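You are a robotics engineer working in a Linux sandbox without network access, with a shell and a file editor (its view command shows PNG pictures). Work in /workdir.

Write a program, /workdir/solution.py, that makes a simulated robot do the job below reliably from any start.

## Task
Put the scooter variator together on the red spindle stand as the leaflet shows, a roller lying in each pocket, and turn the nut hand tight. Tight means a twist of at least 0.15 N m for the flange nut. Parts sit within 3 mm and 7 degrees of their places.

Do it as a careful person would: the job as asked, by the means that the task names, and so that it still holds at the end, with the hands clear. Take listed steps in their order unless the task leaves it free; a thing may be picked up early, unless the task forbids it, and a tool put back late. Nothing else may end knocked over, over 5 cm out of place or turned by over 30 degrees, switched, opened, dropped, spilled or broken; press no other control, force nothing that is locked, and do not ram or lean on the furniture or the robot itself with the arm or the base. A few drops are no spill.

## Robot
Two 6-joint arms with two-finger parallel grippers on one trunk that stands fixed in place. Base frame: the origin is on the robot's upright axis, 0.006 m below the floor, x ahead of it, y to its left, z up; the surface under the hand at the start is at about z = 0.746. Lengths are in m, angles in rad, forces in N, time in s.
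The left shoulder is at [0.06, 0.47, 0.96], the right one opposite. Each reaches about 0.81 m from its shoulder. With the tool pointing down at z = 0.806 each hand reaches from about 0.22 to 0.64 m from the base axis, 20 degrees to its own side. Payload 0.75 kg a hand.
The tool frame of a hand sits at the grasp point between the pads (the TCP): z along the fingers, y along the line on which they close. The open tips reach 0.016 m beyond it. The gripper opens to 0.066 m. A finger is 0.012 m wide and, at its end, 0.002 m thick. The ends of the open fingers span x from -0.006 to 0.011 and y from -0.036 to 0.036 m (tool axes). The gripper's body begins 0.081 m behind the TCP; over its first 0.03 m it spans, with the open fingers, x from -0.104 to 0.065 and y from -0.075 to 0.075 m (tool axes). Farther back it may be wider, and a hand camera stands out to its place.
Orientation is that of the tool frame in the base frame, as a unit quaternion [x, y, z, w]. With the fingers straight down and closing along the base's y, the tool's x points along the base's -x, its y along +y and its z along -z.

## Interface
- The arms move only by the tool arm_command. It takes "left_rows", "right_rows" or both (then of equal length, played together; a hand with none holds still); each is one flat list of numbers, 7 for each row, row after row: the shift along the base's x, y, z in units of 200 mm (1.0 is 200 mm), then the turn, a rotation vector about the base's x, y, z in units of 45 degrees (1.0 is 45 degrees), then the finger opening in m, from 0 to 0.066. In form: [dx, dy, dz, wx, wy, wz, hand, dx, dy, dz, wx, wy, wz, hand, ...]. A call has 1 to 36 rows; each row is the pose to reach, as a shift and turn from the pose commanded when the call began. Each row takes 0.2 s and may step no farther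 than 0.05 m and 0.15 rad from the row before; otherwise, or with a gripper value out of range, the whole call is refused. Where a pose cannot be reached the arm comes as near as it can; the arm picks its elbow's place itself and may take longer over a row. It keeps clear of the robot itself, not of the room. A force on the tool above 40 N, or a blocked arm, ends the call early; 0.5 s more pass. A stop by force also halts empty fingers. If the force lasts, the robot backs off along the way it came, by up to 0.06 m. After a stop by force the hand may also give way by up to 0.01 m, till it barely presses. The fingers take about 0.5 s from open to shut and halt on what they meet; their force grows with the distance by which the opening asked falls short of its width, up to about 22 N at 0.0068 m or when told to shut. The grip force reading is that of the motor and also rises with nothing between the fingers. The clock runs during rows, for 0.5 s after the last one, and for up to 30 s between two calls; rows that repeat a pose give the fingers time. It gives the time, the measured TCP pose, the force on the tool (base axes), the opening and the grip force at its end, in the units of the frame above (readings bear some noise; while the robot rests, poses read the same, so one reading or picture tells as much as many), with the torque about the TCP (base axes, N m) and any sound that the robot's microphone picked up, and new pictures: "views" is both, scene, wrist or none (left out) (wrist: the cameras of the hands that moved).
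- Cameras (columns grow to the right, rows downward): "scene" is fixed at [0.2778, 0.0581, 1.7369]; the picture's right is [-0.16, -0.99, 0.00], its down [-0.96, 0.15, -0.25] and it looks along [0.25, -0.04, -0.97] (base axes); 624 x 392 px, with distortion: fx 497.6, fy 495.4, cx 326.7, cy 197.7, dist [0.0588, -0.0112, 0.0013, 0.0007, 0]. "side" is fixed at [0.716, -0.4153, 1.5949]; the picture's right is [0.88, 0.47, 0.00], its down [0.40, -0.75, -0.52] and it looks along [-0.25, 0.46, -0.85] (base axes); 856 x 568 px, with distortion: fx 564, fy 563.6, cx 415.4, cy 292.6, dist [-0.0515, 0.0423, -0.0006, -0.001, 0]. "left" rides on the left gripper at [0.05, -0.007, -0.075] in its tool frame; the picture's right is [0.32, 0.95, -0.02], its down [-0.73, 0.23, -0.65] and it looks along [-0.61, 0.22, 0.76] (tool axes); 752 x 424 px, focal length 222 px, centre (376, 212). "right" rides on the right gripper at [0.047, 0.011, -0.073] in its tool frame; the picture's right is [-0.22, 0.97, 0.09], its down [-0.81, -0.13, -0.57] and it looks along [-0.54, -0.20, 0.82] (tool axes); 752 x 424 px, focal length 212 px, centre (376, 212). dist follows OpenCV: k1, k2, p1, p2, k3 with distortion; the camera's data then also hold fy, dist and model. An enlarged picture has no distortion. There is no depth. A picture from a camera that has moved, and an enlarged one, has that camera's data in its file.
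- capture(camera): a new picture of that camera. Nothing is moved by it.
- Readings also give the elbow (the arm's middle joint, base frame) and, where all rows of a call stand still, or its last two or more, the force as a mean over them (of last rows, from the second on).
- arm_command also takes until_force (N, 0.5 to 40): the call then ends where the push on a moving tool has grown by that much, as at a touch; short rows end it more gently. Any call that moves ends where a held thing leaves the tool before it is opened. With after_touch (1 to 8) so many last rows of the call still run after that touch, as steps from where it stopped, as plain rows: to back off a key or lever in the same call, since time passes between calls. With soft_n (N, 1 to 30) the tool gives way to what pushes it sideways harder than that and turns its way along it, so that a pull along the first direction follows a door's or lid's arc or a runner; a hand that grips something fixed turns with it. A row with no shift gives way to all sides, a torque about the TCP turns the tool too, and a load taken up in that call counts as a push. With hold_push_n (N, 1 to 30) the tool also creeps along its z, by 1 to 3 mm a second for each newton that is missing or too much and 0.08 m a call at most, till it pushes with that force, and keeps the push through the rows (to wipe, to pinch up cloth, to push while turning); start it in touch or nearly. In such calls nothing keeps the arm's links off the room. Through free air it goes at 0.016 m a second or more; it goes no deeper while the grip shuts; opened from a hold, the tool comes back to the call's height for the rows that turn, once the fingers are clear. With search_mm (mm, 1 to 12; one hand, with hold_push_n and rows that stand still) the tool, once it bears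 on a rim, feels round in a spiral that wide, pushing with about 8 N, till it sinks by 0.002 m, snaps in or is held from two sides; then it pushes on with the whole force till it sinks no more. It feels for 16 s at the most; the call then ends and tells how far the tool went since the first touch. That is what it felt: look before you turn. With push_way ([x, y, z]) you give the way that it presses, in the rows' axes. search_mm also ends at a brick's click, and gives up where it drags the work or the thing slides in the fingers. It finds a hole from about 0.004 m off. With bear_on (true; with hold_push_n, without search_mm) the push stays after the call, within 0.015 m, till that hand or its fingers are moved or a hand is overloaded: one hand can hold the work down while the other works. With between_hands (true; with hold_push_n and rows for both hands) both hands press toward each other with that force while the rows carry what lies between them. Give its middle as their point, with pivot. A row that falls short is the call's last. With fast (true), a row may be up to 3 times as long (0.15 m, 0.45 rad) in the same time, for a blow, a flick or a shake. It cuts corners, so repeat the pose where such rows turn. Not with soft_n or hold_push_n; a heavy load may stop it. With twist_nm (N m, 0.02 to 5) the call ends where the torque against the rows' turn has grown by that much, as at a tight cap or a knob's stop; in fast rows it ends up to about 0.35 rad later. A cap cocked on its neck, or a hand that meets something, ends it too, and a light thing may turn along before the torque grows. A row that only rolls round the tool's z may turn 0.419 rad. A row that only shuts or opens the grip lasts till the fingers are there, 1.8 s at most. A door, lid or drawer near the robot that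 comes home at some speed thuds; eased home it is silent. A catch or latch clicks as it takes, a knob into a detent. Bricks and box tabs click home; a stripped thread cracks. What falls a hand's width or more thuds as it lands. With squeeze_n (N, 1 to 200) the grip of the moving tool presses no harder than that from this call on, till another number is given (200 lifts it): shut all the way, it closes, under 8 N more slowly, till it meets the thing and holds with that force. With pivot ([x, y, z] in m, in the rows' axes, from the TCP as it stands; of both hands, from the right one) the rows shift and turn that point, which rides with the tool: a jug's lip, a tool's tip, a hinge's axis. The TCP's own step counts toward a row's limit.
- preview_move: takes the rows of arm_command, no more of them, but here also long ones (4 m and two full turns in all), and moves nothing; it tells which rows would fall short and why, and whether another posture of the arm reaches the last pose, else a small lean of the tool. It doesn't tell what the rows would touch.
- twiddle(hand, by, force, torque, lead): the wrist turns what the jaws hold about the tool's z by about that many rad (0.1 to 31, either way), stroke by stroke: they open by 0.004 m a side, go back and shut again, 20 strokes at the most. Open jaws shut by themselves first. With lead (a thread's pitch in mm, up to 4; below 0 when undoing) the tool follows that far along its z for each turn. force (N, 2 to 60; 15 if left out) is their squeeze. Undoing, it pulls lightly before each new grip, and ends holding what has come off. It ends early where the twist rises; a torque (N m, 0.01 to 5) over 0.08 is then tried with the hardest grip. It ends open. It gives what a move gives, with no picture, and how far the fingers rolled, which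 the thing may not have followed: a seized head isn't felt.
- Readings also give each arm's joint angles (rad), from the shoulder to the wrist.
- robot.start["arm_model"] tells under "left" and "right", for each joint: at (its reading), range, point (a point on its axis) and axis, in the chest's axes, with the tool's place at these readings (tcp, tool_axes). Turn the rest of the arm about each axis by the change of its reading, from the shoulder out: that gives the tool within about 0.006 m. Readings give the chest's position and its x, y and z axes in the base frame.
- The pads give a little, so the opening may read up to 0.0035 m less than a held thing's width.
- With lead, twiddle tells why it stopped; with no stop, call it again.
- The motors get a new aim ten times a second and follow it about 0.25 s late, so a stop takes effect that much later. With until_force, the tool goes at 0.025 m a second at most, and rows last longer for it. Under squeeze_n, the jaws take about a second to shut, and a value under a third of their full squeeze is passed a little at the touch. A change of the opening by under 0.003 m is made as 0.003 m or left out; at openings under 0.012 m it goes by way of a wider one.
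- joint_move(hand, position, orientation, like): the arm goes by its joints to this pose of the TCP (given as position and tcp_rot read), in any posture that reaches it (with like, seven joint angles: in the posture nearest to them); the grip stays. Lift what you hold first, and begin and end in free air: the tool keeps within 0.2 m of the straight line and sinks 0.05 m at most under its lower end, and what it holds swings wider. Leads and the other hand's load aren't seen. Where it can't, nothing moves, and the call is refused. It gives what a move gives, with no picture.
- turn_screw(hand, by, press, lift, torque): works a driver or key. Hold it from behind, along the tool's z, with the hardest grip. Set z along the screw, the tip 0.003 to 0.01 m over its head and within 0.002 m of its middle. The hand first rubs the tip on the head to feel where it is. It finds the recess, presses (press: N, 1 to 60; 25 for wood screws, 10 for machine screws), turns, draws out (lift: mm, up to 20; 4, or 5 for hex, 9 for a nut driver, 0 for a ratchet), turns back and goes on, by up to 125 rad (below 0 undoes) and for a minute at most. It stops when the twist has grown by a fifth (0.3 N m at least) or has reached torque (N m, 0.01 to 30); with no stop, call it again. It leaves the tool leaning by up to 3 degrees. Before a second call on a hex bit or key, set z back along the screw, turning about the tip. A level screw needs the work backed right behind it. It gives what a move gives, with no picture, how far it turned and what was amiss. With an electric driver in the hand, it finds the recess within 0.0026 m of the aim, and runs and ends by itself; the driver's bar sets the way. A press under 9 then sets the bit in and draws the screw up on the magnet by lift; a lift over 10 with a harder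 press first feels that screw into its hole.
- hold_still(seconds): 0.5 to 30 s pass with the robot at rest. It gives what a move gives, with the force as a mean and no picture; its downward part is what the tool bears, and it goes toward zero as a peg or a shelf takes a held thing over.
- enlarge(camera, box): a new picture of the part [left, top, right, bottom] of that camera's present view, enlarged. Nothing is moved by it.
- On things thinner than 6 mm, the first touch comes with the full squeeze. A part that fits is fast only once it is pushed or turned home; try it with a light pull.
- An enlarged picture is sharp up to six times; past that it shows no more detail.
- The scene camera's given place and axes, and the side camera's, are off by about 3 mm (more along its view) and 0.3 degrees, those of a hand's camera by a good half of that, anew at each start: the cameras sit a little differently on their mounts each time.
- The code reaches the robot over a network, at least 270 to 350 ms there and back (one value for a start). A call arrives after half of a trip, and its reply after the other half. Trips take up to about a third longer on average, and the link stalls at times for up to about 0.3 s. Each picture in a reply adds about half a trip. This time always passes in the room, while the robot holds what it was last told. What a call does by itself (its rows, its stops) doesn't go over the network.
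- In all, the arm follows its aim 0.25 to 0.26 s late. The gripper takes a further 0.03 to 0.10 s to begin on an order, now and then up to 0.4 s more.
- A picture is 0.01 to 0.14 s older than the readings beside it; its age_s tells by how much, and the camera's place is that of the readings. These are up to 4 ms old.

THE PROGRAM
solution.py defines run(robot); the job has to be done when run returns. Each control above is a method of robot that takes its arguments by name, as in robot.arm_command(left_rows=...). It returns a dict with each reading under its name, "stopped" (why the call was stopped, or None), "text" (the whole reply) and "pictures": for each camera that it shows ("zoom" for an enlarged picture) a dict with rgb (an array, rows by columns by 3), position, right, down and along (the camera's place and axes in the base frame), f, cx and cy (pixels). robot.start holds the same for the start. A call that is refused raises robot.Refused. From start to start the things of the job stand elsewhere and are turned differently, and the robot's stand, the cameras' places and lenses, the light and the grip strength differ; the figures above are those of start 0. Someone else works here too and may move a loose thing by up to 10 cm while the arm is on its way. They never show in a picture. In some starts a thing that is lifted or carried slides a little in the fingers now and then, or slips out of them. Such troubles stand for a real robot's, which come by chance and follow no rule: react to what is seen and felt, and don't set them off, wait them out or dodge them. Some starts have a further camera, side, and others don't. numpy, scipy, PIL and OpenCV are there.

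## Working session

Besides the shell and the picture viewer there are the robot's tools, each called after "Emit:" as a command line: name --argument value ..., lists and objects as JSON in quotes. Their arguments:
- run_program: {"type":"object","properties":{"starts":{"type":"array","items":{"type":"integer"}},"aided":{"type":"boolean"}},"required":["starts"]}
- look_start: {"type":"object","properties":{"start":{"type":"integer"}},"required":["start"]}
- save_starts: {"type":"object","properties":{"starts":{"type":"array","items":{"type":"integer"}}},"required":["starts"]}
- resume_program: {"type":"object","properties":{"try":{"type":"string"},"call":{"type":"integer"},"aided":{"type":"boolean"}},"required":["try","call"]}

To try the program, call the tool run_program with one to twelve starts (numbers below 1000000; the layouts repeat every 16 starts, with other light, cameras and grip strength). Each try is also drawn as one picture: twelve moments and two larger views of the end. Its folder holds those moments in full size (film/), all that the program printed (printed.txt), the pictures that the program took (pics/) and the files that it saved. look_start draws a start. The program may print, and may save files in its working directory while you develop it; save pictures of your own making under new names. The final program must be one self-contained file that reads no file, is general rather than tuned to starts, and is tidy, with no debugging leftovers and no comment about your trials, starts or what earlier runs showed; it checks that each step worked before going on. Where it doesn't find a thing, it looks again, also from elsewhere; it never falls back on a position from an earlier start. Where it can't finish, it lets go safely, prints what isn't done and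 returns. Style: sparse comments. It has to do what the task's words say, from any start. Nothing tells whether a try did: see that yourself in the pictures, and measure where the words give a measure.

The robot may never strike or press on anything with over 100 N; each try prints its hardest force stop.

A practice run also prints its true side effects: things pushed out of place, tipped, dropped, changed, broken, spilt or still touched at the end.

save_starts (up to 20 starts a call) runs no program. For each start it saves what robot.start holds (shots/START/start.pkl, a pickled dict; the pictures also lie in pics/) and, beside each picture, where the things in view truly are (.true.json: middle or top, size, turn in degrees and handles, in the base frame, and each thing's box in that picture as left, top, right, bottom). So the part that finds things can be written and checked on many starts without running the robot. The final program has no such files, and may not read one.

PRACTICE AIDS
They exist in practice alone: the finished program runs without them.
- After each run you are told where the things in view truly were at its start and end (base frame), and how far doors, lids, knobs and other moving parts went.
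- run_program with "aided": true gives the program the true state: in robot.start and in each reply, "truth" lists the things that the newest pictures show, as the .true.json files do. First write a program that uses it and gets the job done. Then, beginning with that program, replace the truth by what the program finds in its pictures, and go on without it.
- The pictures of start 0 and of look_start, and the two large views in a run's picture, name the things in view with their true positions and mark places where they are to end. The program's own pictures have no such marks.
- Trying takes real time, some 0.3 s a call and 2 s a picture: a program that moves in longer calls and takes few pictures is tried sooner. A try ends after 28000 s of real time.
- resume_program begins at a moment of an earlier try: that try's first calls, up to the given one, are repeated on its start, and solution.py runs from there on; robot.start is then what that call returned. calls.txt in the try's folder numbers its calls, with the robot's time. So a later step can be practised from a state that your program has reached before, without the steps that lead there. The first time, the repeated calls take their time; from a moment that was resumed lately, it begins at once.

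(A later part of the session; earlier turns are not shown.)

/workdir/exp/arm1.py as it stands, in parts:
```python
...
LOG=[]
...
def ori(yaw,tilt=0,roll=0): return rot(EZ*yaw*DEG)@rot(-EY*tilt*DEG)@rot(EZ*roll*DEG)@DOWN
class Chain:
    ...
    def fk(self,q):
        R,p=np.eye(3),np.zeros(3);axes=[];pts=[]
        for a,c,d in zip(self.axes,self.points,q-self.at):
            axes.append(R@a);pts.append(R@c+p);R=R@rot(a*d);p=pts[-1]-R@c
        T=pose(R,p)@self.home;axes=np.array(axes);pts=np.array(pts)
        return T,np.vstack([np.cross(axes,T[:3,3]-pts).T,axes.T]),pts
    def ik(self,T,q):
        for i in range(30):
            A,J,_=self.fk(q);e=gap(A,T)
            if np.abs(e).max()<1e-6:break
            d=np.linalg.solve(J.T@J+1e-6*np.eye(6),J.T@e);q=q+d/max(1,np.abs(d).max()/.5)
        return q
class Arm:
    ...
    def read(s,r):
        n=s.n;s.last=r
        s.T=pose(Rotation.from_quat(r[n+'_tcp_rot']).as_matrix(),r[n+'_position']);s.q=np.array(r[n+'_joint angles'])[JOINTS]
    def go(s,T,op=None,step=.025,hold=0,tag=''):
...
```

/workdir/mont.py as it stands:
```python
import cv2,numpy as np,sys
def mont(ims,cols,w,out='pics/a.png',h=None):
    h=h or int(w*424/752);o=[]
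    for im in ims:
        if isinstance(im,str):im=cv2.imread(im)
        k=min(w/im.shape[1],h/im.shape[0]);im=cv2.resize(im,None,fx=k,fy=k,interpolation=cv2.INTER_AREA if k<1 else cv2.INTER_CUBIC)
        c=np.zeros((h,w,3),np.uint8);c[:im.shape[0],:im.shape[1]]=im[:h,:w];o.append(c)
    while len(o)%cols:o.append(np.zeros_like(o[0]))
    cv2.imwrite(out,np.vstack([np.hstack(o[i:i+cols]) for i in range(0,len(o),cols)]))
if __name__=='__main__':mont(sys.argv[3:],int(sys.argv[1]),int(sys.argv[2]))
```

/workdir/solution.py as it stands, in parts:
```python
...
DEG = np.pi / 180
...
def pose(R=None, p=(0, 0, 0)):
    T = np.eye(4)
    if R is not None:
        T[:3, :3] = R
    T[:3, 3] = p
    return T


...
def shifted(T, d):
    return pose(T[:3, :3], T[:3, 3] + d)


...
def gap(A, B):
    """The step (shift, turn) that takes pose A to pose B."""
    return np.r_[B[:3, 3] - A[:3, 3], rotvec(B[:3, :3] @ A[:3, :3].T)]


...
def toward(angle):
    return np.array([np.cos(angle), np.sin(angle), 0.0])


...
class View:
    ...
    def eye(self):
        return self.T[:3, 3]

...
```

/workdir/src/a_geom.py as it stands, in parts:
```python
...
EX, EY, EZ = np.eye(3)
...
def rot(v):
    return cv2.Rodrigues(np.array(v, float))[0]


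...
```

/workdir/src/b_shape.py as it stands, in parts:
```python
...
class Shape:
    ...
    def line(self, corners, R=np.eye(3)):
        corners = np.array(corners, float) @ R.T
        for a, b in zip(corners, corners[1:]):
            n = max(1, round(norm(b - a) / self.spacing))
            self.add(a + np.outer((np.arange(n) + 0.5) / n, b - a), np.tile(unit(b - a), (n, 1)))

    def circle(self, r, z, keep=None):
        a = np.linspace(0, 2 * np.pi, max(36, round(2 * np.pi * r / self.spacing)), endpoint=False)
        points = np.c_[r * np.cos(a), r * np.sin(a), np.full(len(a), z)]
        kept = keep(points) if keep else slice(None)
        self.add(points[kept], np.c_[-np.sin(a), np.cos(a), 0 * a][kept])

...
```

View /workdir/pics/a.png

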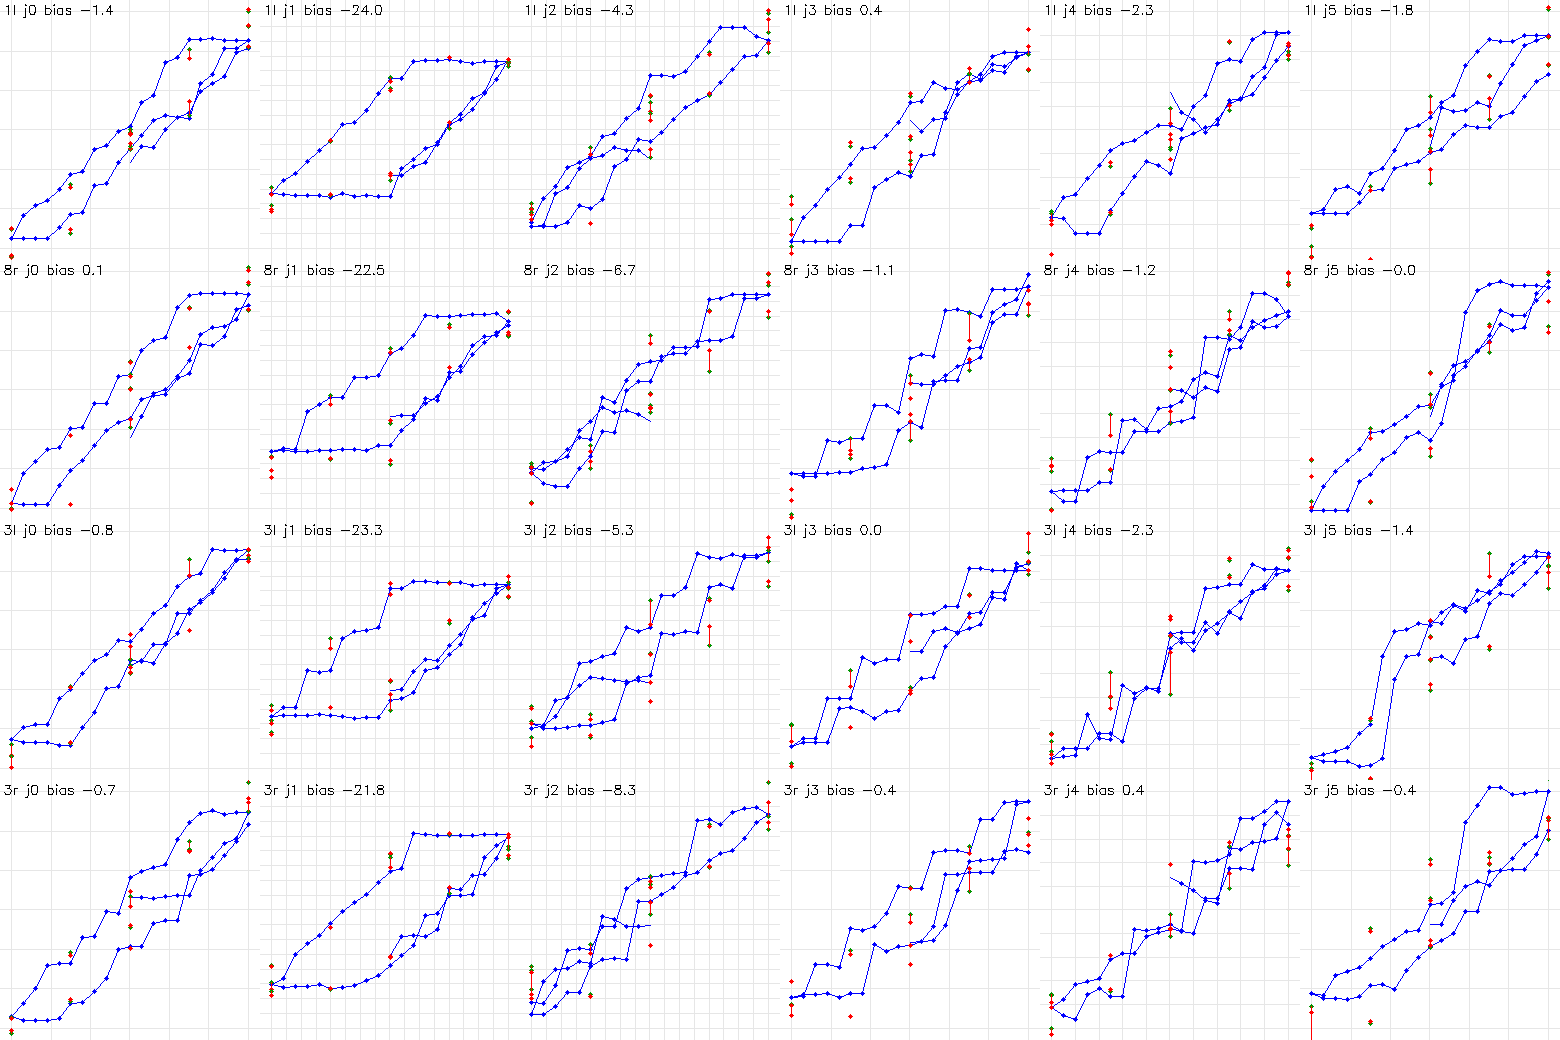

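```bash
cd /workdir && cat > exp/h2.py <<'EOF'
for f in ('src/a_geom.py','exp/arm1.py'):exec(open(f).read())
np.set_printoptions(precision=1,floatmode='fixed',sign=' ',formatter={'float':lambda x:'%5.1f'%x})
kp=np.array([43,265,227,78,37,10.4])
s,n=3,'left'
st,L=pickle.load(open(f'runs/008_start{s}/log.pkl','rb'));K=Chain(st,n)
E=[e for e in L if e['n']==n and e['tag'] in('fine','coarse','wait')]
q0=E[0]['qa']
for e in E[:60]:
    q=(e['q']+e['qi'])/2;T,J,_=K.fk(q);tau=-J.T@np.r_[e['F'],e['M']]
    print(e['tag'][0],'%5.1f'%((e['qa']-q0)[1]*250),'q',(q-q0)*1e3,'tq/kp',tau/kp*1e3,'tgt-qa',(q+tau/kp-e['qa'])*1e3,'%.1f'%e['t'])
EOF
python3 exp/h2.py
```

```text
f   0.0 q [ -1.2   9.5  -5.9  -0.3   5.9   0.4] tq/kp [  0.2   5.9   5.4  -0.5   6.1  -2.8] tgt-qa [ -1.0  15.4  -0.5  -0.8  12.0  -2.4] 14.5
f   1.0 q [ -0.6   9.8  -5.0  -0.3   3.8   0.5] tq/kp [  3.8   6.9   5.2   0.7   1.4   1.0] tgt-qa [  1.7  12.7   4.2  -1.1   2.7   0.1] 15.7
f   2.0 q [ -1.0  16.1  -5.2   2.3   3.8  -0.3] tq/kp [ 11.7   1.0  -5.1   3.9 -29.6   5.5] tgt-qa [  7.7   9.1  -2.3   3.2 -30.8   2.2] 16.7
f   3.0 q [  1.6  20.0  -4.8   2.7   8.0   2.7] tq/kp [  1.9  -2.7 -10.8   2.2 -49.8   5.4] tgt-qa [ -0.9   5.3  -3.7   0.3 -49.3   3.6] 17.7
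f   4.0 q [  2.9  19.7  -4.2   2.1   5.8   3.1] tq/kp [ -2.8   2.1  -0.2   0.9 -11.9   4.5] tgt-qa [ -5.9   5.8  11.6  -3.0 -16.1   1.6] 18.7
f   5.0 q [  5.9  25.0  -4.1   2.7  10.4   7.3] tq/kp [  5.9  -2.0  -9.1   2.4 -41.3   2.5] tgt-qa [  4.3   3.0   6.8  -2.5 -43.4   2.3] 19.8
f   6.0 q [  6.8  28.4  -6.7   3.2  12.4   8.5] tq/kp [ -3.9  -3.2 -14.9   0.8 -68.1   2.4] tgt-qa [ -6.0   1.2   2.4  -5.0 -70.7   1.9] 20.8
f   7.0 q [  8.1  33.5 -10.6   6.7  14.5   8.3] tq/kp [  4.5  -3.5 -13.9   1.9 -64.0  -0.4] tgt-qa [  2.1   2.0   3.4  -1.9 -67.0  -2.6] 21.8
f   8.0 q [  9.9  35.1 -11.9   6.4  16.0   9.6] tq/kp [  7.1  -4.3 -13.2   2.8 -59.0   5.4] tgt-qa [  4.9  -1.2   6.9  -2.8 -63.1   3.0] 22.9
f   9.0 q [ 12.2  44.1 -20.3  10.9  19.5  11.3] tq/kp [  2.5  -5.6 -17.0   2.3 -72.9   6.4] tgt-qa [  1.2   2.5  -1.3  -0.3 -75.9   4.2] 23.9
f  10.0 q [ 13.5  45.4 -19.6  10.1  19.0  13.3] tq/kp [ -5.8  -2.9 -13.0   0.4 -62.7   4.3] tgt-qa [ -7.4   2.5   7.4  -4.5 -68.7   2.6] 25.0
f   9.0 q [ 13.4  45.6 -21.2  10.1  19.4  13.2] tq/kp [  4.4  -5.3 -16.3   1.9 -69.5  -3.2] tgt-qa [  4.4   4.4  -1.5  -1.5 -72.6  -3.5] 26.0
f   8.0 q [ 13.4  45.6 -21.2  10.1  19.4  13.2] tq/kp [  3.3  -3.6 -11.6   2.0 -50.5   0.5] tgt-qa [  4.7  10.0  -0.8   0.1 -51.1   1.8] 27.0
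f   7.0 q [ 13.5  45.2 -20.8  10.1  20.4  12.3] tq/kp [ -6.3  -3.4  -7.0  -0.8 -30.3   2.7] tgt-qa [ -3.4  13.8   0.2  -1.2 -27.4   4.4] 28.0
f   6.0 q [ 10.4  46.0 -20.2  10.3  16.1   9.7] tq/kp [ -2.0   5.2  11.8  -0.8  45.2  -2.0] tgt-qa [ -0.6  27.2  15.6   0.5  46.3  -1.4] 29.1
f   5.0 q [ 10.0  46.1 -20.3  10.3  16.1   8.8] tq/kp [ -5.3   1.4   6.3  -1.1  32.0  -1.0] tgt-qa [ -2.8  27.5   6.1   1.7  35.6   0.3] 30.1
f   4.0 q [  8.8  46.2 -19.2   5.5  15.5   7.7] tq/kp [ -5.7   4.0  13.7  -2.5  59.8  -5.5] tgt-qa [ -2.9  34.2  10.5  -3.0  65.3  -3.8] 31.1
f   3.0 q [  6.4  46.4 -18.2   5.4  15.2   6.7] tq/kp [ -1.7   3.7  12.9  -1.2  57.4  -5.7] tgt-qa [  0.3  38.1   6.7  -0.3  65.1  -3.5] 32.2
f   2.0 q [  5.4  46.5  -6.1   4.6   6.0   7.1] tq/kp [ -0.9   1.2  15.9  -2.0  81.6  -2.2] tgt-qa [  1.5  39.6  17.9  -0.5  82.5   1.9] 33.2
f   1.0 q [  3.4  44.3  -3.8   4.5   5.9   6.1] tq/kp [ -8.1   3.7  17.3  -2.8  80.3  -3.5] tgt-qa [ -6.3  44.0  17.4   0.2  83.7   1.0] 34.3
f   0.0 q [  1.8  44.1  -3.4   4.5   5.7   4.5] tq/kp [ -3.6  -1.2   8.5  -2.5  54.3  -8.1] tgt-qa [ -1.8  42.9   5.1   1.9  60.0  -3.6] 35.3
f  -1.0 q [  2.0  30.8  10.8  -1.2  -6.4   4.8] tq/kp [  6.7   1.0  16.0   0.1  81.6   0.5] tgt-qa [ 10.2  35.7  22.8   0.4  77.6   6.8] 36.5
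f  -2.0 q [  0.2  30.1  10.7  -1.2  -5.7   4.0] tq/kp [ -4.9   3.6  18.3  -1.9  87.1  -2.6] tgt-qa [ -1.7  41.7  21.1  -0.1  86.4   4.4] 37.5
f  -3.0 q [ -0.5  29.6  11.7  -1.8  -7.0   3.8] tq/kp [ -3.9  -0.7  14.1  -1.7  79.2  -2.6] tgt-qa [  0.1  40.9  13.8   1.0  79.7   5.7] 38.5
f  -4.0 q [ -2.2  27.4  11.2  -1.0  -5.3   0.5] tq/kp [ -6.7  -0.9  11.4  -2.8  68.2  -3.4] tgt-qa [ -2.9  42.5   6.6   2.2  72.9   3.1] 39.5
f  -5.0 q [ -4.3  16.4  26.6  -6.2 -16.7  -8.0] tq/kp [ -7.1   1.1  13.8  -2.5  69.9  -5.5] tgt-qa [ -3.9  37.4  20.4  -1.2  65.8  -6.0] 40.6
f  -6.0 q [ -5.4  15.8  27.5  -6.2 -16.5  -9.2] tq/kp [ 12.2  -0.3  12.6   1.9  71.6  -2.9] tgt-qa [ 15.7  39.5  16.1   4.7  70.1  -3.1] 41.6
f  -7.0 q [ -8.7  16.3  26.2  -6.2 -11.4 -10.9] tq/kp [ 18.1  -6.0   1.0   2.6  29.3  -6.7] tgt-qa [ 19.9  38.2  -0.8   7.0  35.4  -7.2] 42.6
f  -8.0 q [ -8.7   4.0  37.3 -11.3 -20.1 -11.5] tq/kp [  0.4   1.8  17.6  -0.7  86.1   0.5] tgt-qa [  3.7  37.8  22.9   0.1  85.9   0.9] 43.7
f  -9.0 q [ -9.0   4.0  37.4 -11.3 -20.2 -11.9] tq/kp [  1.9  -2.9   5.3  -0.7  40.9  -3.8] tgt-qa [  6.3  37.1   6.7   1.5  43.3  -2.1] 44.7
f -10.0 q [-10.6   0.9  38.2 -12.3 -20.7 -12.2] tq/kp [  4.6  -1.6  10.6  -0.1  65.5  -3.9] tgt-qa [  9.1  39.3   8.8   2.5  69.8  -1.1] 45.8
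f  -9.0 q [-11.0   1.2  36.7 -11.8 -18.6 -12.8] tq/kp [-13.5  -2.8   5.9  -3.9  44.5  -3.8] tgt-qa [-11.0  34.4   6.6  -2.2  48.4  -3.1] 46.8
f  -8.0 q [-11.0   1.2  36.7 -11.8 -18.6 -12.8] tq/kp [  6.4  -3.6   2.4   0.1  26.9  -2.7] tgt-qa [  7.4  29.6   7.1   0.3  28.3  -3.5] 47.8
f  -7.0 q [-11.0   1.2  37.7 -11.8 -18.6 -12.8] tq/kp [ 11.4  -0.9   8.0   1.2  43.9  -2.4] tgt-qa [ 10.9  28.3  17.7  -0.2  42.8  -4.7] 48.9
f  -6.0 q [-11.4   1.4  36.4  -7.4 -15.4 -13.4] tq/kp [  5.0  -8.3  -8.8   2.3 -15.8   2.3] tgt-qa [  2.7  17.0   3.6   3.9 -16.2  -2.1] 49.9
f  -5.0 q [-11.3   1.3  36.6  -7.4 -15.5 -13.3] tq/kp [ -0.5  -2.8  -0.6   0.7   5.7  -0.2] tgt-qa [ -4.3  18.5  16.0   0.8   2.7  -6.1] 50.9
f  -4.0 q [ -9.0   0.8  37.9  -7.9 -17.1 -12.4] tq/kp [ -1.1  -5.0  -4.5   1.5  -9.2   3.5] tgt-qa [ -4.1  11.7  17.4  -0.3 -16.3  -3.0] 51.9
f  -3.0 q [ -7.2   0.2  26.6  -8.7  -7.9  -2.3] tq/kp [ -0.4  -5.4 -12.5   1.5 -46.6   3.3] tgt-qa [ -3.1   6.8   2.0  -2.8 -47.0   5.4] 53.0
f  -2.0 q [ -4.1   0.5  23.7  -7.8  -5.8   0.6] tq/kp [  6.3  -5.4 -14.6   2.5 -58.1   1.4] tgt-qa [  5.2   3.1   1.1  -2.3 -58.9   5.0] 54.0
f  -1.0 q [ -3.9   0.4  23.7  -7.8  -5.8   0.8] tq/kp [  7.5  -3.3 -13.2   2.6 -58.7   4.5] tgt-qa [  5.2   1.2   6.6  -3.7 -62.0   6.8] 55.0
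f   0.0 q [ -0.6   6.1  12.9  -5.1   2.6   5.0] tq/kp [  3.7  -5.0 -15.2   1.7 -63.3   0.6] tgt-qa [  3.1   1.1  -2.3  -3.4 -60.7   5.6] 56.0
f   1.0 q [ -0.7   6.9  11.5  -3.6   4.6   4.8] tq/kp [  0.5  -1.1  -7.2   1.7 -37.8   4.5] tgt-qa [ -1.7   1.7   8.3  -3.4 -35.6   7.8] 57.1
f   2.0 q [  1.5   9.0  12.9  -3.5   2.1   7.0] tq/kp [ 16.7  -0.5  -8.4   4.5 -46.8   2.7] tgt-qa [ 15.2   0.4  12.6  -2.0 -49.8   6.6] 58.1
f   3.0 q [  1.4  16.2   4.1   0.4   6.3   6.2] tq/kp [  9.8   0.7  -5.5   3.2 -32.7   5.5] tgt-qa [  6.8   4.9  10.5  -0.9 -33.9   7.2] 59.1
f   4.0 q [  5.4  17.4   3.3   2.0   7.8   9.0] tq/kp [ -0.6  -3.4 -12.9   1.4 -57.0   2.4] tgt-qa [ -1.2  -2.1   6.4  -2.5 -59.2   5.4] 60.3
f   5.0 q [  5.3  21.9   1.4   4.6  10.1   8.5] tq/kp [ -7.7  -3.7 -14.9  -0.2 -67.8   3.5] tgt-qa [ -9.8  -1.8   6.6  -3.0 -70.2   4.5] 61.4
f   6.0 q [  7.0  25.2   0.9   4.7   8.9  10.2] tq/kp [  0.8  -4.7 -15.9   1.8 -71.5   4.4] tgt-qa [ -1.2  -3.4   9.0  -2.5 -77.6   5.5] 62.4
f   7.0 q [  8.4  34.2 -10.6   7.3  14.6  11.3] tq/kp [  4.5  -3.9 -15.5   2.6 -69.4   5.4] tgt-qa [  2.3   2.3   1.9  -0.7 -72.3   6.2] 63.4
f   8.0 q [ 10.6  39.1 -17.1   7.3  15.2  12.4] tq/kp [ -1.8  -5.3 -15.8   1.0 -66.5   3.6] tgt-qa [ -3.3   1.8  -0.9  -3.6 -71.4   4.0] 64.4
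f   9.0 q [ 12.3  42.5 -20.4  10.4  18.3  13.9] tq/kp [  2.1  -2.7 -13.5   1.7 -63.7  -0.4] tgt-qa [  0.8   3.8   2.2  -1.4 -67.9  -0.0] 65.5
f  10.0 q [ 12.2  45.6 -21.4  11.0  19.0  13.6] tq/kp [ 14.2  -3.8 -15.4   4.1 -70.7   0.6] tgt-qa [ 11.4   1.8   3.2   0.1 -76.6  -0.7] 66.5
c   5.0 q [ 12.2  46.3 -24.2   7.0  17.9  13.7] tq/kp [-11.6   1.6   3.4  -3.2  12.1  -0.6] tgt-qa [ -6.9  28.0  -0.8  -3.7  17.6   5.5] 67.6
w   5.0 q [ 10.2  46.0 -23.5   6.9  17.6  10.7] tq/kp [ -1.8   0.4   2.7  -0.3  13.5  -3.1] tgt-qa [  0.9  26.3  -0.7  -0.8  18.6   0.1] 68.8
c   0.0 q [  2.8  45.8 -11.9   4.3   8.7   5.1] tq/kp [  7.1   3.6  17.2   0.0  80.4  -3.5] tgt-qa [  9.9  49.4   5.3   4.3  89.1   1.6] 69.9
w   0.0 q [  2.8  45.8 -11.9   4.3   8.7   5.1] tq/kp [ -7.1   3.3  17.4  -1.8  82.0   1.0] tgt-qa [ -4.3  49.1   5.5   2.5  90.7   6.1] 71.1
c  -5.0 q [ -3.9  27.3   6.7  -2.6  -2.6  -7.6] tq/kp [ -2.2   1.6  16.9  -1.2  84.2  -1.6] tgt-qa [  1.4  48.9   3.6   3.7  94.1  -1.7] 72.1
w  -5.0 q [ -4.0  23.9  13.2  -4.7 -10.0  -7.4] tq/kp [  2.3   4.2  18.9  -0.9  85.7  -6.3] tgt-qa [  5.8  48.1  12.1   2.0  88.2  -6.2] 73.3
c -10.0 q [-11.3   4.6  26.8  -9.5 -15.4 -13.0] tq/kp [ -6.2   2.4  17.5  -2.0  83.8  -0.6] tgt-qa [ -2.4  47.0   4.3   3.5  93.4   1.4] 74.4
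w -10.0 q [-12.6   2.9  28.6  -9.6 -15.6 -15.7] tq/kp [  1.7  -0.2  15.6  -1.0  82.2  -5.3] tgt-qa [  4.1  42.8   4.2   4.4  91.5  -6.0] 75.6
c  -5.0 q [-11.0   3.8  22.7  -9.9  -7.7 -15.1] tq/kp [ -9.4  -5.4 -12.3  -0.9 -45.5   0.5] tgt-qa [-12.9  18.5  -9.6  -3.3 -40.7  -7.1] 76.6
```

```bash
cd /workdir && cat src/{a_geom,b_shape,c_parts,d_vision}.py exp/arm1.py - > solution.py <<'EOF'
def main(robot):
    arms=[Arm(robot,'left'),Arm(robot,'right')]
    park={a.n:pose(ori(-sg*60),[0.18,sg*0.24,1.0]) for a,sg in zip(arms,(1,-1))}
    for a in arms:a.go(park[a.n])
    def raw(a,qs,tag):
        Qs=[a.K.fk(q)[0] for q in qs];qa=qs[-1]
        row=[float(x) for Q in Qs for x in np.r_[gap(a.aim,Q)/([.2]*3+[np.pi/4]*3),a.op]]
        r=robot.arm_command(**{a.n+'_rows':row});a.aim=Qs[-1];a.read(r);a.qa=qa
        LOG.append(dict(n=a.n,qa=qa,q=a.q,qi=a.K.ik(a.T,a.q),T=a.T,aim=a.aim,tag=tag,F=r[a.n+'_force'],M=r[a.n+'_moment'],t=r['time'],text=r['text']))
    a=arms[0];sg=1
    a.go(pose(ori(-sg*60),[0.33,0,0.95]));a.go(pose(ori(-sg*60),[0.33,0,0.86]))
    q0=a.qa.copy();amp=np.array([1.5,4,-4,1.5,2.5,1.5])*1e-3
    ks=list(range(0,10))+list(range(10,-10,-1))+list(range(-10,1))
    I=np.eye(6)
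    for k in ks:raw(a,[q0+amp*k+I[5]*.05,q0+amp*k],'roll')
    for k in ks:raw(a,[q0+I[0]*k*.0008],'waist')
    for k in ks:raw(a,[q0+I[4]*k*.0015],'pitch')
    for k in ks:raw(a,[q0+I[2]*k*.003],'elbow')
    A=a.K.fk(q0)[0]
    for k in ks:raw(a,[a.K.ik(shifted(A,toward(-60*DEG)*k*.0007),q0)],'radial')
EOF
```

```text
(no output)
```

Emit:
run_program --starts '[3]'

```text
start 3: the program ran to its end; ended at 235 s after 211 calls; force stops 0; side effects: none; picture: runs/009_start3/film.png
truly, at the start (base frame, m): spindle stand middle [0.513, 0.083, 0.779], turned -177.0 degrees; drive boss middle [0.634, 0.226, 0.759], turned -8.0 degrees; sliding sheave middle [0.458, 0.371, 0.765], turned 40.0 degrees; blue roller middle [0.496, -0.104, 0.751], turned 70.0 degrees; blue roller middle [0.463, -0.136, 0.751], turned 86.0 degrees; blue roller middle [0.528, -0.095, 0.751], turned -105.0 degrees; blue roller middle [0.531, -0.174, 0.751], turned -91.0 degrees; blue roller middle [0.591, -0.138, 0.751], turned 85.0 degrees; blue roller middle [0.564, -0.157, 0.751], turned -126.0 degrees; ramp plate middle [0.645, 0.375, 0.749], turned -150.0 degrees; slide piece middle [0.558, -0.279, 0.75], turned 162.0 degrees; slide piece middle [0.454, -0.188, 0.75], turned -12.0 degrees; slide piece middle [0.455, -0.069, 0.75], turned -57.0 degrees; spacer middle [0.449, 0.271, 0.747], turned -14.0 degrees; flange nut middle [0.537, 0.237, 0.748], turned -7.0 degrees; sheave board middle [0.539, 0.294, 0.738], turned -102.0 degrees
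truly, at the end (base frame, m): spindle stand middle [0.513, 0.083, 0.779], turned -177.0 degrees; drive boss middle [0.634, 0.226, 0.759], turned -8.0 degrees; sliding sheave middle [0.458, 0.371, 0.765], turned 40.0 degrees; blue roller middle [0.496, -0.104, 0.751], turned 70.0 degrees; blue roller middle [0.463, -0.136, 0.751], turned 86.0 degrees; blue roller middle [0.528, -0.095, 0.751], turned -105.0 degrees; blue roller middle [0.531, -0.174, 0.751], turned -91.0 degrees; blue roller middle [0.591, -0.138, 0.751], turned 85.0 degrees; blue roller middle [0.564, -0.157, 0.751], turned -126.0 degrees; ramp plate middle [0.645, 0.375, 0.749], turned -150.0 degrees; slide piece middle [0.558, -0.279, 0.75], turned 162.0 degrees; slide piece middle [0.454, -0.188, 0.75], turned -12.0 degrees; slide piece middle [0.455, -0.069, 0.75], turned -57.0 degrees; spacer middle [0.449, 0.271, 0.747], turned -14.0 degrees; flange nut middle [0.537, 0.237, 0.748], turned -7.0 degrees; roller board middle [0.526, -0.165, 0.739], turned -107.0 degrees
```

```bash
cd /workdir && cat > exp/h3.py <<'EOF'
import pickle,numpy as np,cv2,sys
sys.path.insert(0,'.')
from mont import mont
ims=[]
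st,L=pickle.load(open(f'runs/009_start3/log.pkl','rb'))
for tag in('roll','waist','pitch','elbow','radial'):
    E=[e for e in L if e['tag']==tag]
    for j in range(6):
        im=np.full((200,260,3),255,np.uint8);q0=E[0]['qa'][j];R=max(max(abs(e['qa'][j]-q0) for e in E)*1.1,.012);m=np.mean([e['qi'][j] for e in E])
        for g in np.arange(-.1,.1,.005):
            k=int(100+g/R*100);cv2.line(im,(0,k),(260,k),(230,230,230))
        for c,f in (((0,0,255),lambda e:e['qa'][j]-q0),((255,0,0),lambda e:(e['qi'][j]+e['q'][j])/2-m)):
            P=np.array([(5+i*6,100-f(e)/R*100) for i,e in enumerate(E)]).astype(np.int32);cv2.polylines(im,[P],False,c)
            for p in P:cv2.circle(im,tuple(p),1,c,-1)
        cv2.putText(im,f'{tag} j{j}',(3,14),0,.45,(0,0,0));ims.append(im)
mont(ims,6,260,h=200)
print(E[5]['text'])
EOF
python3 exp/h3.py
```

```text
time: 198.8
left_position: [0.3264, 0.0044, 0.84]
left_tcp_rot: [0.5, 0.866, 0.011, -0.016]
left_force: [-6.3, 11.1, 0.3]
left_moment: [-0.17, -0.06, -0.02]
left_opening: 0.066
left_grip_force: 0.0
left_joint angles: [1.052, 0.803, 0.0, 1.061, -0.003, 1.319, 0.005]
left_elbow: [0.187, 0.247, 1.1259]
right_position: [0.1781, -0.2434, 0.9964]
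right_tcp_rot: [-0.5, 0.866, -0.002, -0.005]
right_force: [2.1, 5.2, 0.8]
right_moment: [-0.07, -0.06, -0.01]
right_opening: 0.066
right_grip_force: 0.1
right_joint angles: [1.089, -0.309, 0.0, 2.108, 0.002, 1.354, 0.04]
right_elbow: [0.0442, -0.5009, 1.2641]
left joints allow a turn about the tool's z of: [2.967, -2.967]
chest position: [0.0001, -0.0001, 0.96]
chest axes: [[1.0, 0.0, 0.0], [0.0, 1.0, 0.0], [0.0, 0.0, 1.0]]
```

View /workdir/pics/a.png

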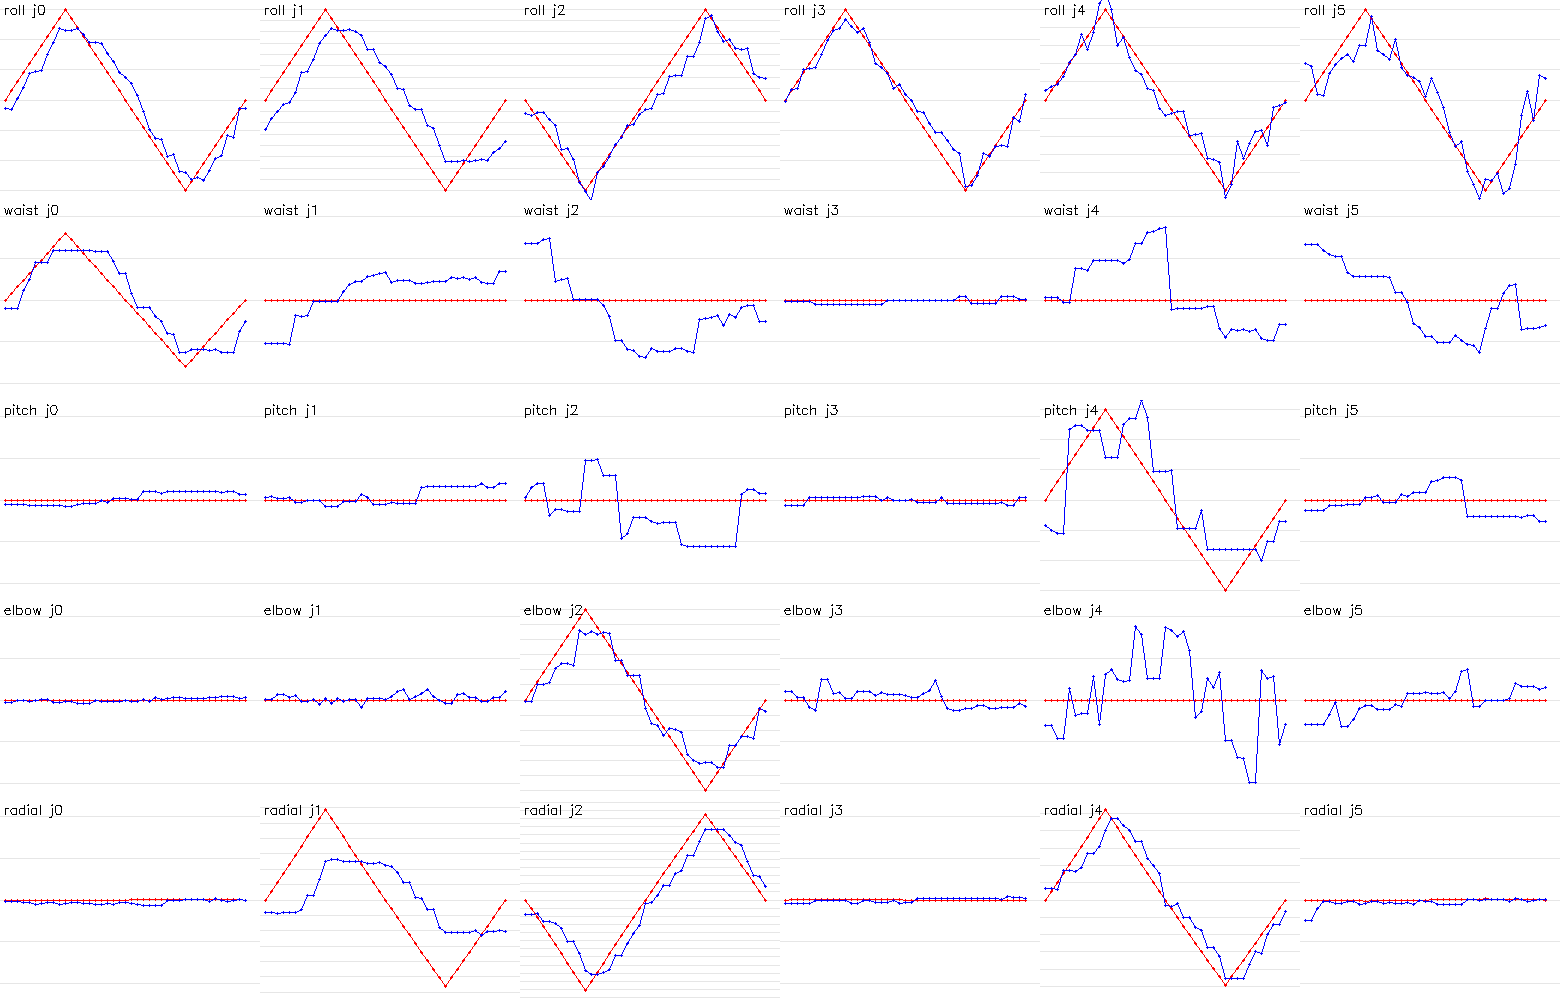

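```bash
cd /workdir && cat > exp/h4.py <<'EOF'
for f in ('src/a_geom.py','exp/arm1.py'):exec(open(f).read())
from mont import mont
ims=[]
st,L=pickle.load(open(f'runs/009_start3/log.pkl','rb'));B=rot(EZ*-60*DEG)
for tag in('waist','pitch','elbow','radial'):
    E=[e for e in L if e['tag']==tag]
    A=np.array([gap(E[0]['aim'],e['aim']).reshape(2,3)@B for e in E]).reshape(-1,6);M=np.array([gap(E[0]['aim'],e['T']).reshape(2,3)@B for e in E]).reshape(-1,6)
    for j in range(3):
        im=np.full((200,400,3),255,np.uint8);R=.008
        for g in np.arange(-.01,.01,.001):
            k=int(100+g/R*100);cv2.line(im,(0,k),(400,k),(230,230,230))
        for c,y in (((0,0,255),A[:,j]),((255,0,0),M[:,j]-M[:,j].mean())):
            P=np.c_[5+np.arange(len(y))*9.5,100-y/R*100].astype(np.int32);cv2.polylines(im,[P],False,c)
            for p in P:cv2.circle(im,tuple(p),1,c,-1)
        cv2.putText(im,f'{tag} '+['radial','lateral','z'][j],(3,14),0,.45,(0,0,0));ims.append(im)
mont(ims,3,400,h=200)
EOF
PYTHONPATH=. python3 exp/h4.py
```

```text
Traceback (most recent call last):
  File "/workdir/exp/h4.py", line 1, in <module>
    for f in ('src/a_geom.py','exp/arm1.py'):exec(open(f).read())
                                             ~~~~^^^^^^^^^^^^^^^^
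  File "<string>", line 2, in <module>
ModuleNotFoundError: No module named 'cv2'
```

View /workdir/pics/a.png

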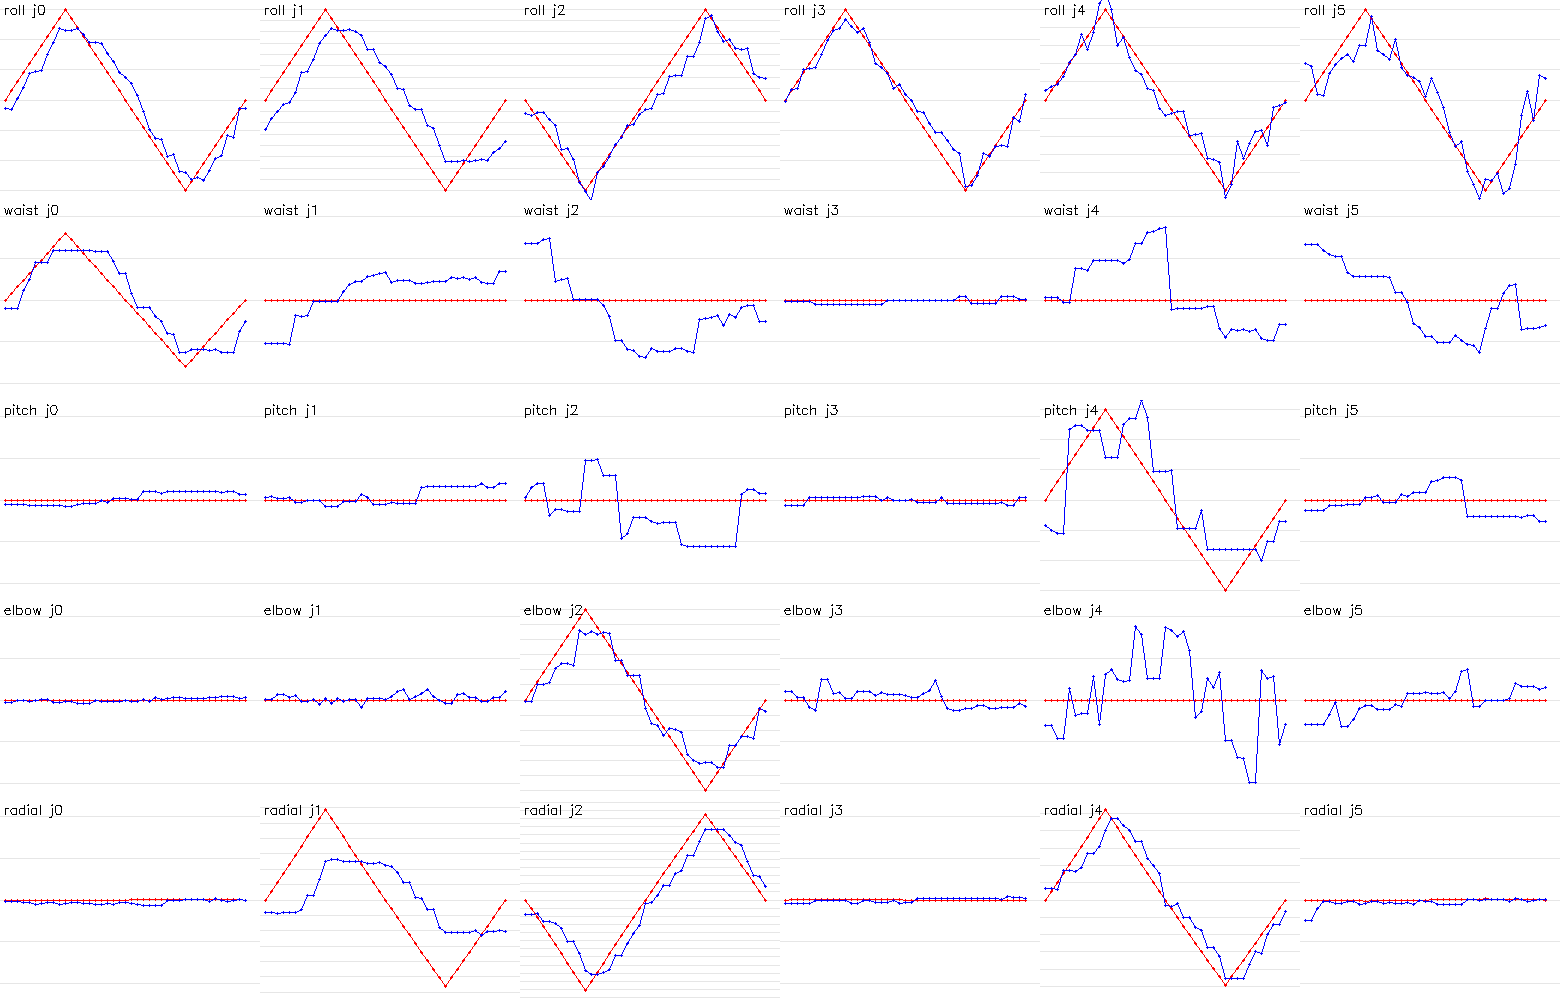

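```bash
cd /workdir && sed -i 's/^from mont import mont/import sys;sys.path.insert(0,".");from mont import mont/' exp/h4.py && python3 exp/h4.py
```

```text
(no output)
```

View /workdir/pics/a.png

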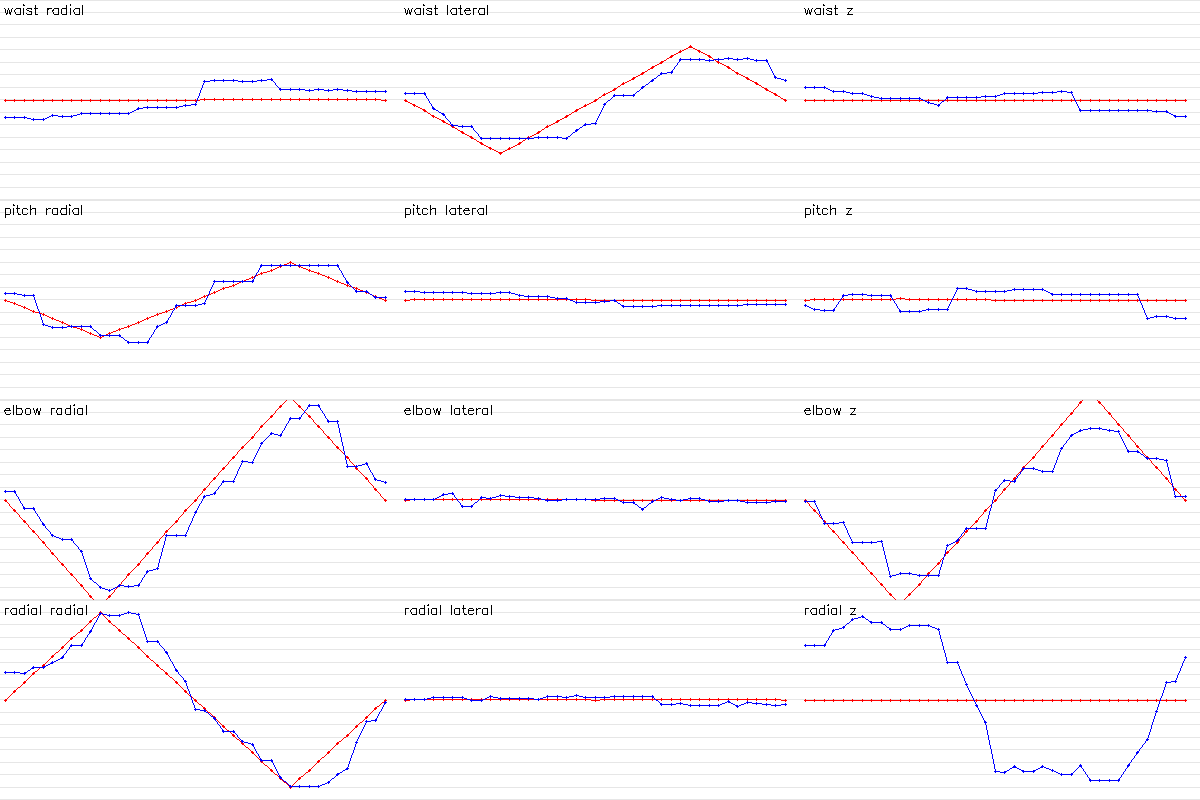

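```bash
cd /workdir && cat src/{a_geom,b_shape,c_parts,d_vision}.py exp/arm1.py - > solution.py <<'EOF'
def main(robot):
    arms=[Arm(robot,'left'),Arm(robot,'right')]
    park={a.n:pose(ori(-sg*60),[0.18,sg*0.24,1.0]) for a,sg in zip(arms,(1,-1))}
    for a in arms:a.go(park[a.n])
    def raw(a,qs,tag,**kw):
        Qs=[a.K.fk(q)[0] for q in qs];qa=qs[-1]
        row=[float(x) for Q in Qs for x in np.r_[gap(a.aim,Q)/([.2]*3+[np.pi/4]*3),a.op]]
        try:r=robot.arm_command(**{a.n+'_rows':row},**kw)
        except robot.Refused as e:
            LOG.append(dict(n='x',tag='ref',text=tag+str(e)));return
        a.aim=Qs[-1];a.read(r);a.qa=qa
        LOG.append(dict(n=a.n,qa=qa,q=a.q,qi=a.K.ik(a.T,a.q),T=a.T,aim=a.aim,tag=tag,F=r[a.n+'_force'],M=r[a.n+'_moment'],t=r['time'],text=r['text']))
    a=arms[0];sg=1
    a.go(pose(ori(-sg*60),[0.33,0,0.95]));a.go(pose(ori(-sg*60),[0.33,0,0.88]))
    q0=a.qa.copy()
    ks=list(range(0,10))+list(range(10,-10,-1))+list(range(-10,1))
    I=np.eye(6);A=a.K.fk(q0)[0]
    for k in ks:raw(a,[q0],'still')
    for k in ks:raw(a,[q0+I[4]*k*.0015],'fast',fast=True)
    for k in ks:raw(a,[q0+I[4]*k*.0015],'until',until_force=30)
    for i,k in enumerate(ks):raw(a,[a.K.ik(shifted(A,-EZ*i*.0008),q0)],'down')
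    raw(a,[q0],'x')
    for k in ks[:12]:raw(a,[q0+I[4]*k*.0015],'soft',soft_n=30)
EOF
```

```text
(no output)
```

Emit:
run_program --starts '[3]'

```text
start 3: the program ran to its end; ended at 197 s after 183 calls; force stops 0; side effects: none; picture: runs/010_start3/film.png
truly, at the start (base frame, m): spindle stand middle [0.513, 0.083, 0.779], turned -177.0 degrees; drive boss middle [0.634, 0.226, 0.759], turned -8.0 degrees; sliding sheave middle [0.458, 0.371, 0.765], turned 40.0 degrees; blue roller middle [0.496, -0.104, 0.751], turned 70.0 degrees; blue roller middle [0.463, -0.136, 0.751], turned 86.0 degrees; blue roller middle [0.528, -0.095, 0.751], turned -105.0 degrees; blue roller middle [0.531, -0.174, 0.751], turned -91.0 degrees; blue roller middle [0.591, -0.138, 0.751], turned 85.0 degrees; blue roller middle [0.564, -0.157, 0.751], turned -126.0 degrees; ramp plate middle [0.645, 0.375, 0.749], turned -150.0 degrees; slide piece middle [0.558, -0.279, 0.75], turned 162.0 degrees; slide piece middle [0.454, -0.188, 0.75], turned -12.0 degrees; slide piece middle [0.455, -0.069, 0.75], turned -57.0 degrees; spacer middle [0.449, 0.271, 0.747], turned -14.0 degrees; flange nut middle [0.537, 0.237, 0.748], turned -7.0 degrees; sheave board middle [0.539, 0.294, 0.738], turned -102.0 degrees
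truly, at the end (base frame, m): spindle stand middle [0.513, 0.083, 0.779], turned -177.0 degrees; drive boss middle [0.634, 0.226, 0.759], turned -8.0 degrees; sliding sheave middle [0.458, 0.371, 0.765], turned 40.0 degrees; blue roller middle [0.496, -0.104, 0.751], turned 70.0 degrees; blue roller middle [0.463, -0.136, 0.751], turned 86.0 degrees; blue roller middle [0.528, -0.095, 0.751], turned -105.0 degrees; blue roller middle [0.531, -0.174, 0.751], turned -91.0 degrees; blue roller middle [0.591, -0.138, 0.751], turned 85.0 degrees; blue roller middle [0.564, -0.157, 0.751], turned -126.0 degrees; ramp plate middle [0.645, 0.375, 0.749], turned -150.0 degrees; slide piece middle [0.558, -0.279, 0.75], turned 162.0 degrees; slide piece middle [0.454, -0.188, 0.75], turned -12.0 degrees; slide piece middle [0.455, -0.069, 0.75], turned -57.0 degrees; spacer middle [0.449, 0.271, 0.747], turned -14.0 degrees; flange nut middle [0.537, 0.237, 0.748], turned -7.0 degrees; roller board middle [0.526, -0.165, 0.739], turned -107.0 degrees
```

```bash
cd /workdir && sed -i "s/009_start3/010_start3/; s/('waist','pitch','elbow','radial')/('still','fast','until','down','soft')/" exp/h4.py && echo "print([e['text'] for e in L if e['tag']=='ref'][:2],E[-1]['text'][:400],[e['T'][2,3] for e in E])" >> exp/h4.py && python3 exp/h4.py
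```

```text
[] time: 197.2
left_position: [0.3229, 0.0088, 0.8445]
left_tcp_rot: [0.502, 0.864, 0.02, -0.033]
left_force: [-0.1, -1.6, -3.0]
left_moment: [-0.14, -0.15, -0.04]
left_opening: 0.066
left_grip_force: 0.1
left_joint angles: [1.052, 0.806, 0.0, 1.038, -0.002, 1.375, 0.0]
left_elbow: [0.1878, 0.246, 1.1252]
right_position: [0.1785, -0.2435, 0.997]
right_tcp_rot: [-0.5, 0.866, -0.002, -0.003]
right_forc [np.float64(0.8411), np.float64(0.8411), np.float64(0.8425), np.float64(0.8425), np.float64(0.8425), np.float64(0.8425), np.float64(0.8445), np.float64(0.8445), np.float64(0.8445), np.float64(0.8445), np.float64(0.8445), np.float64(0.8445)]
```

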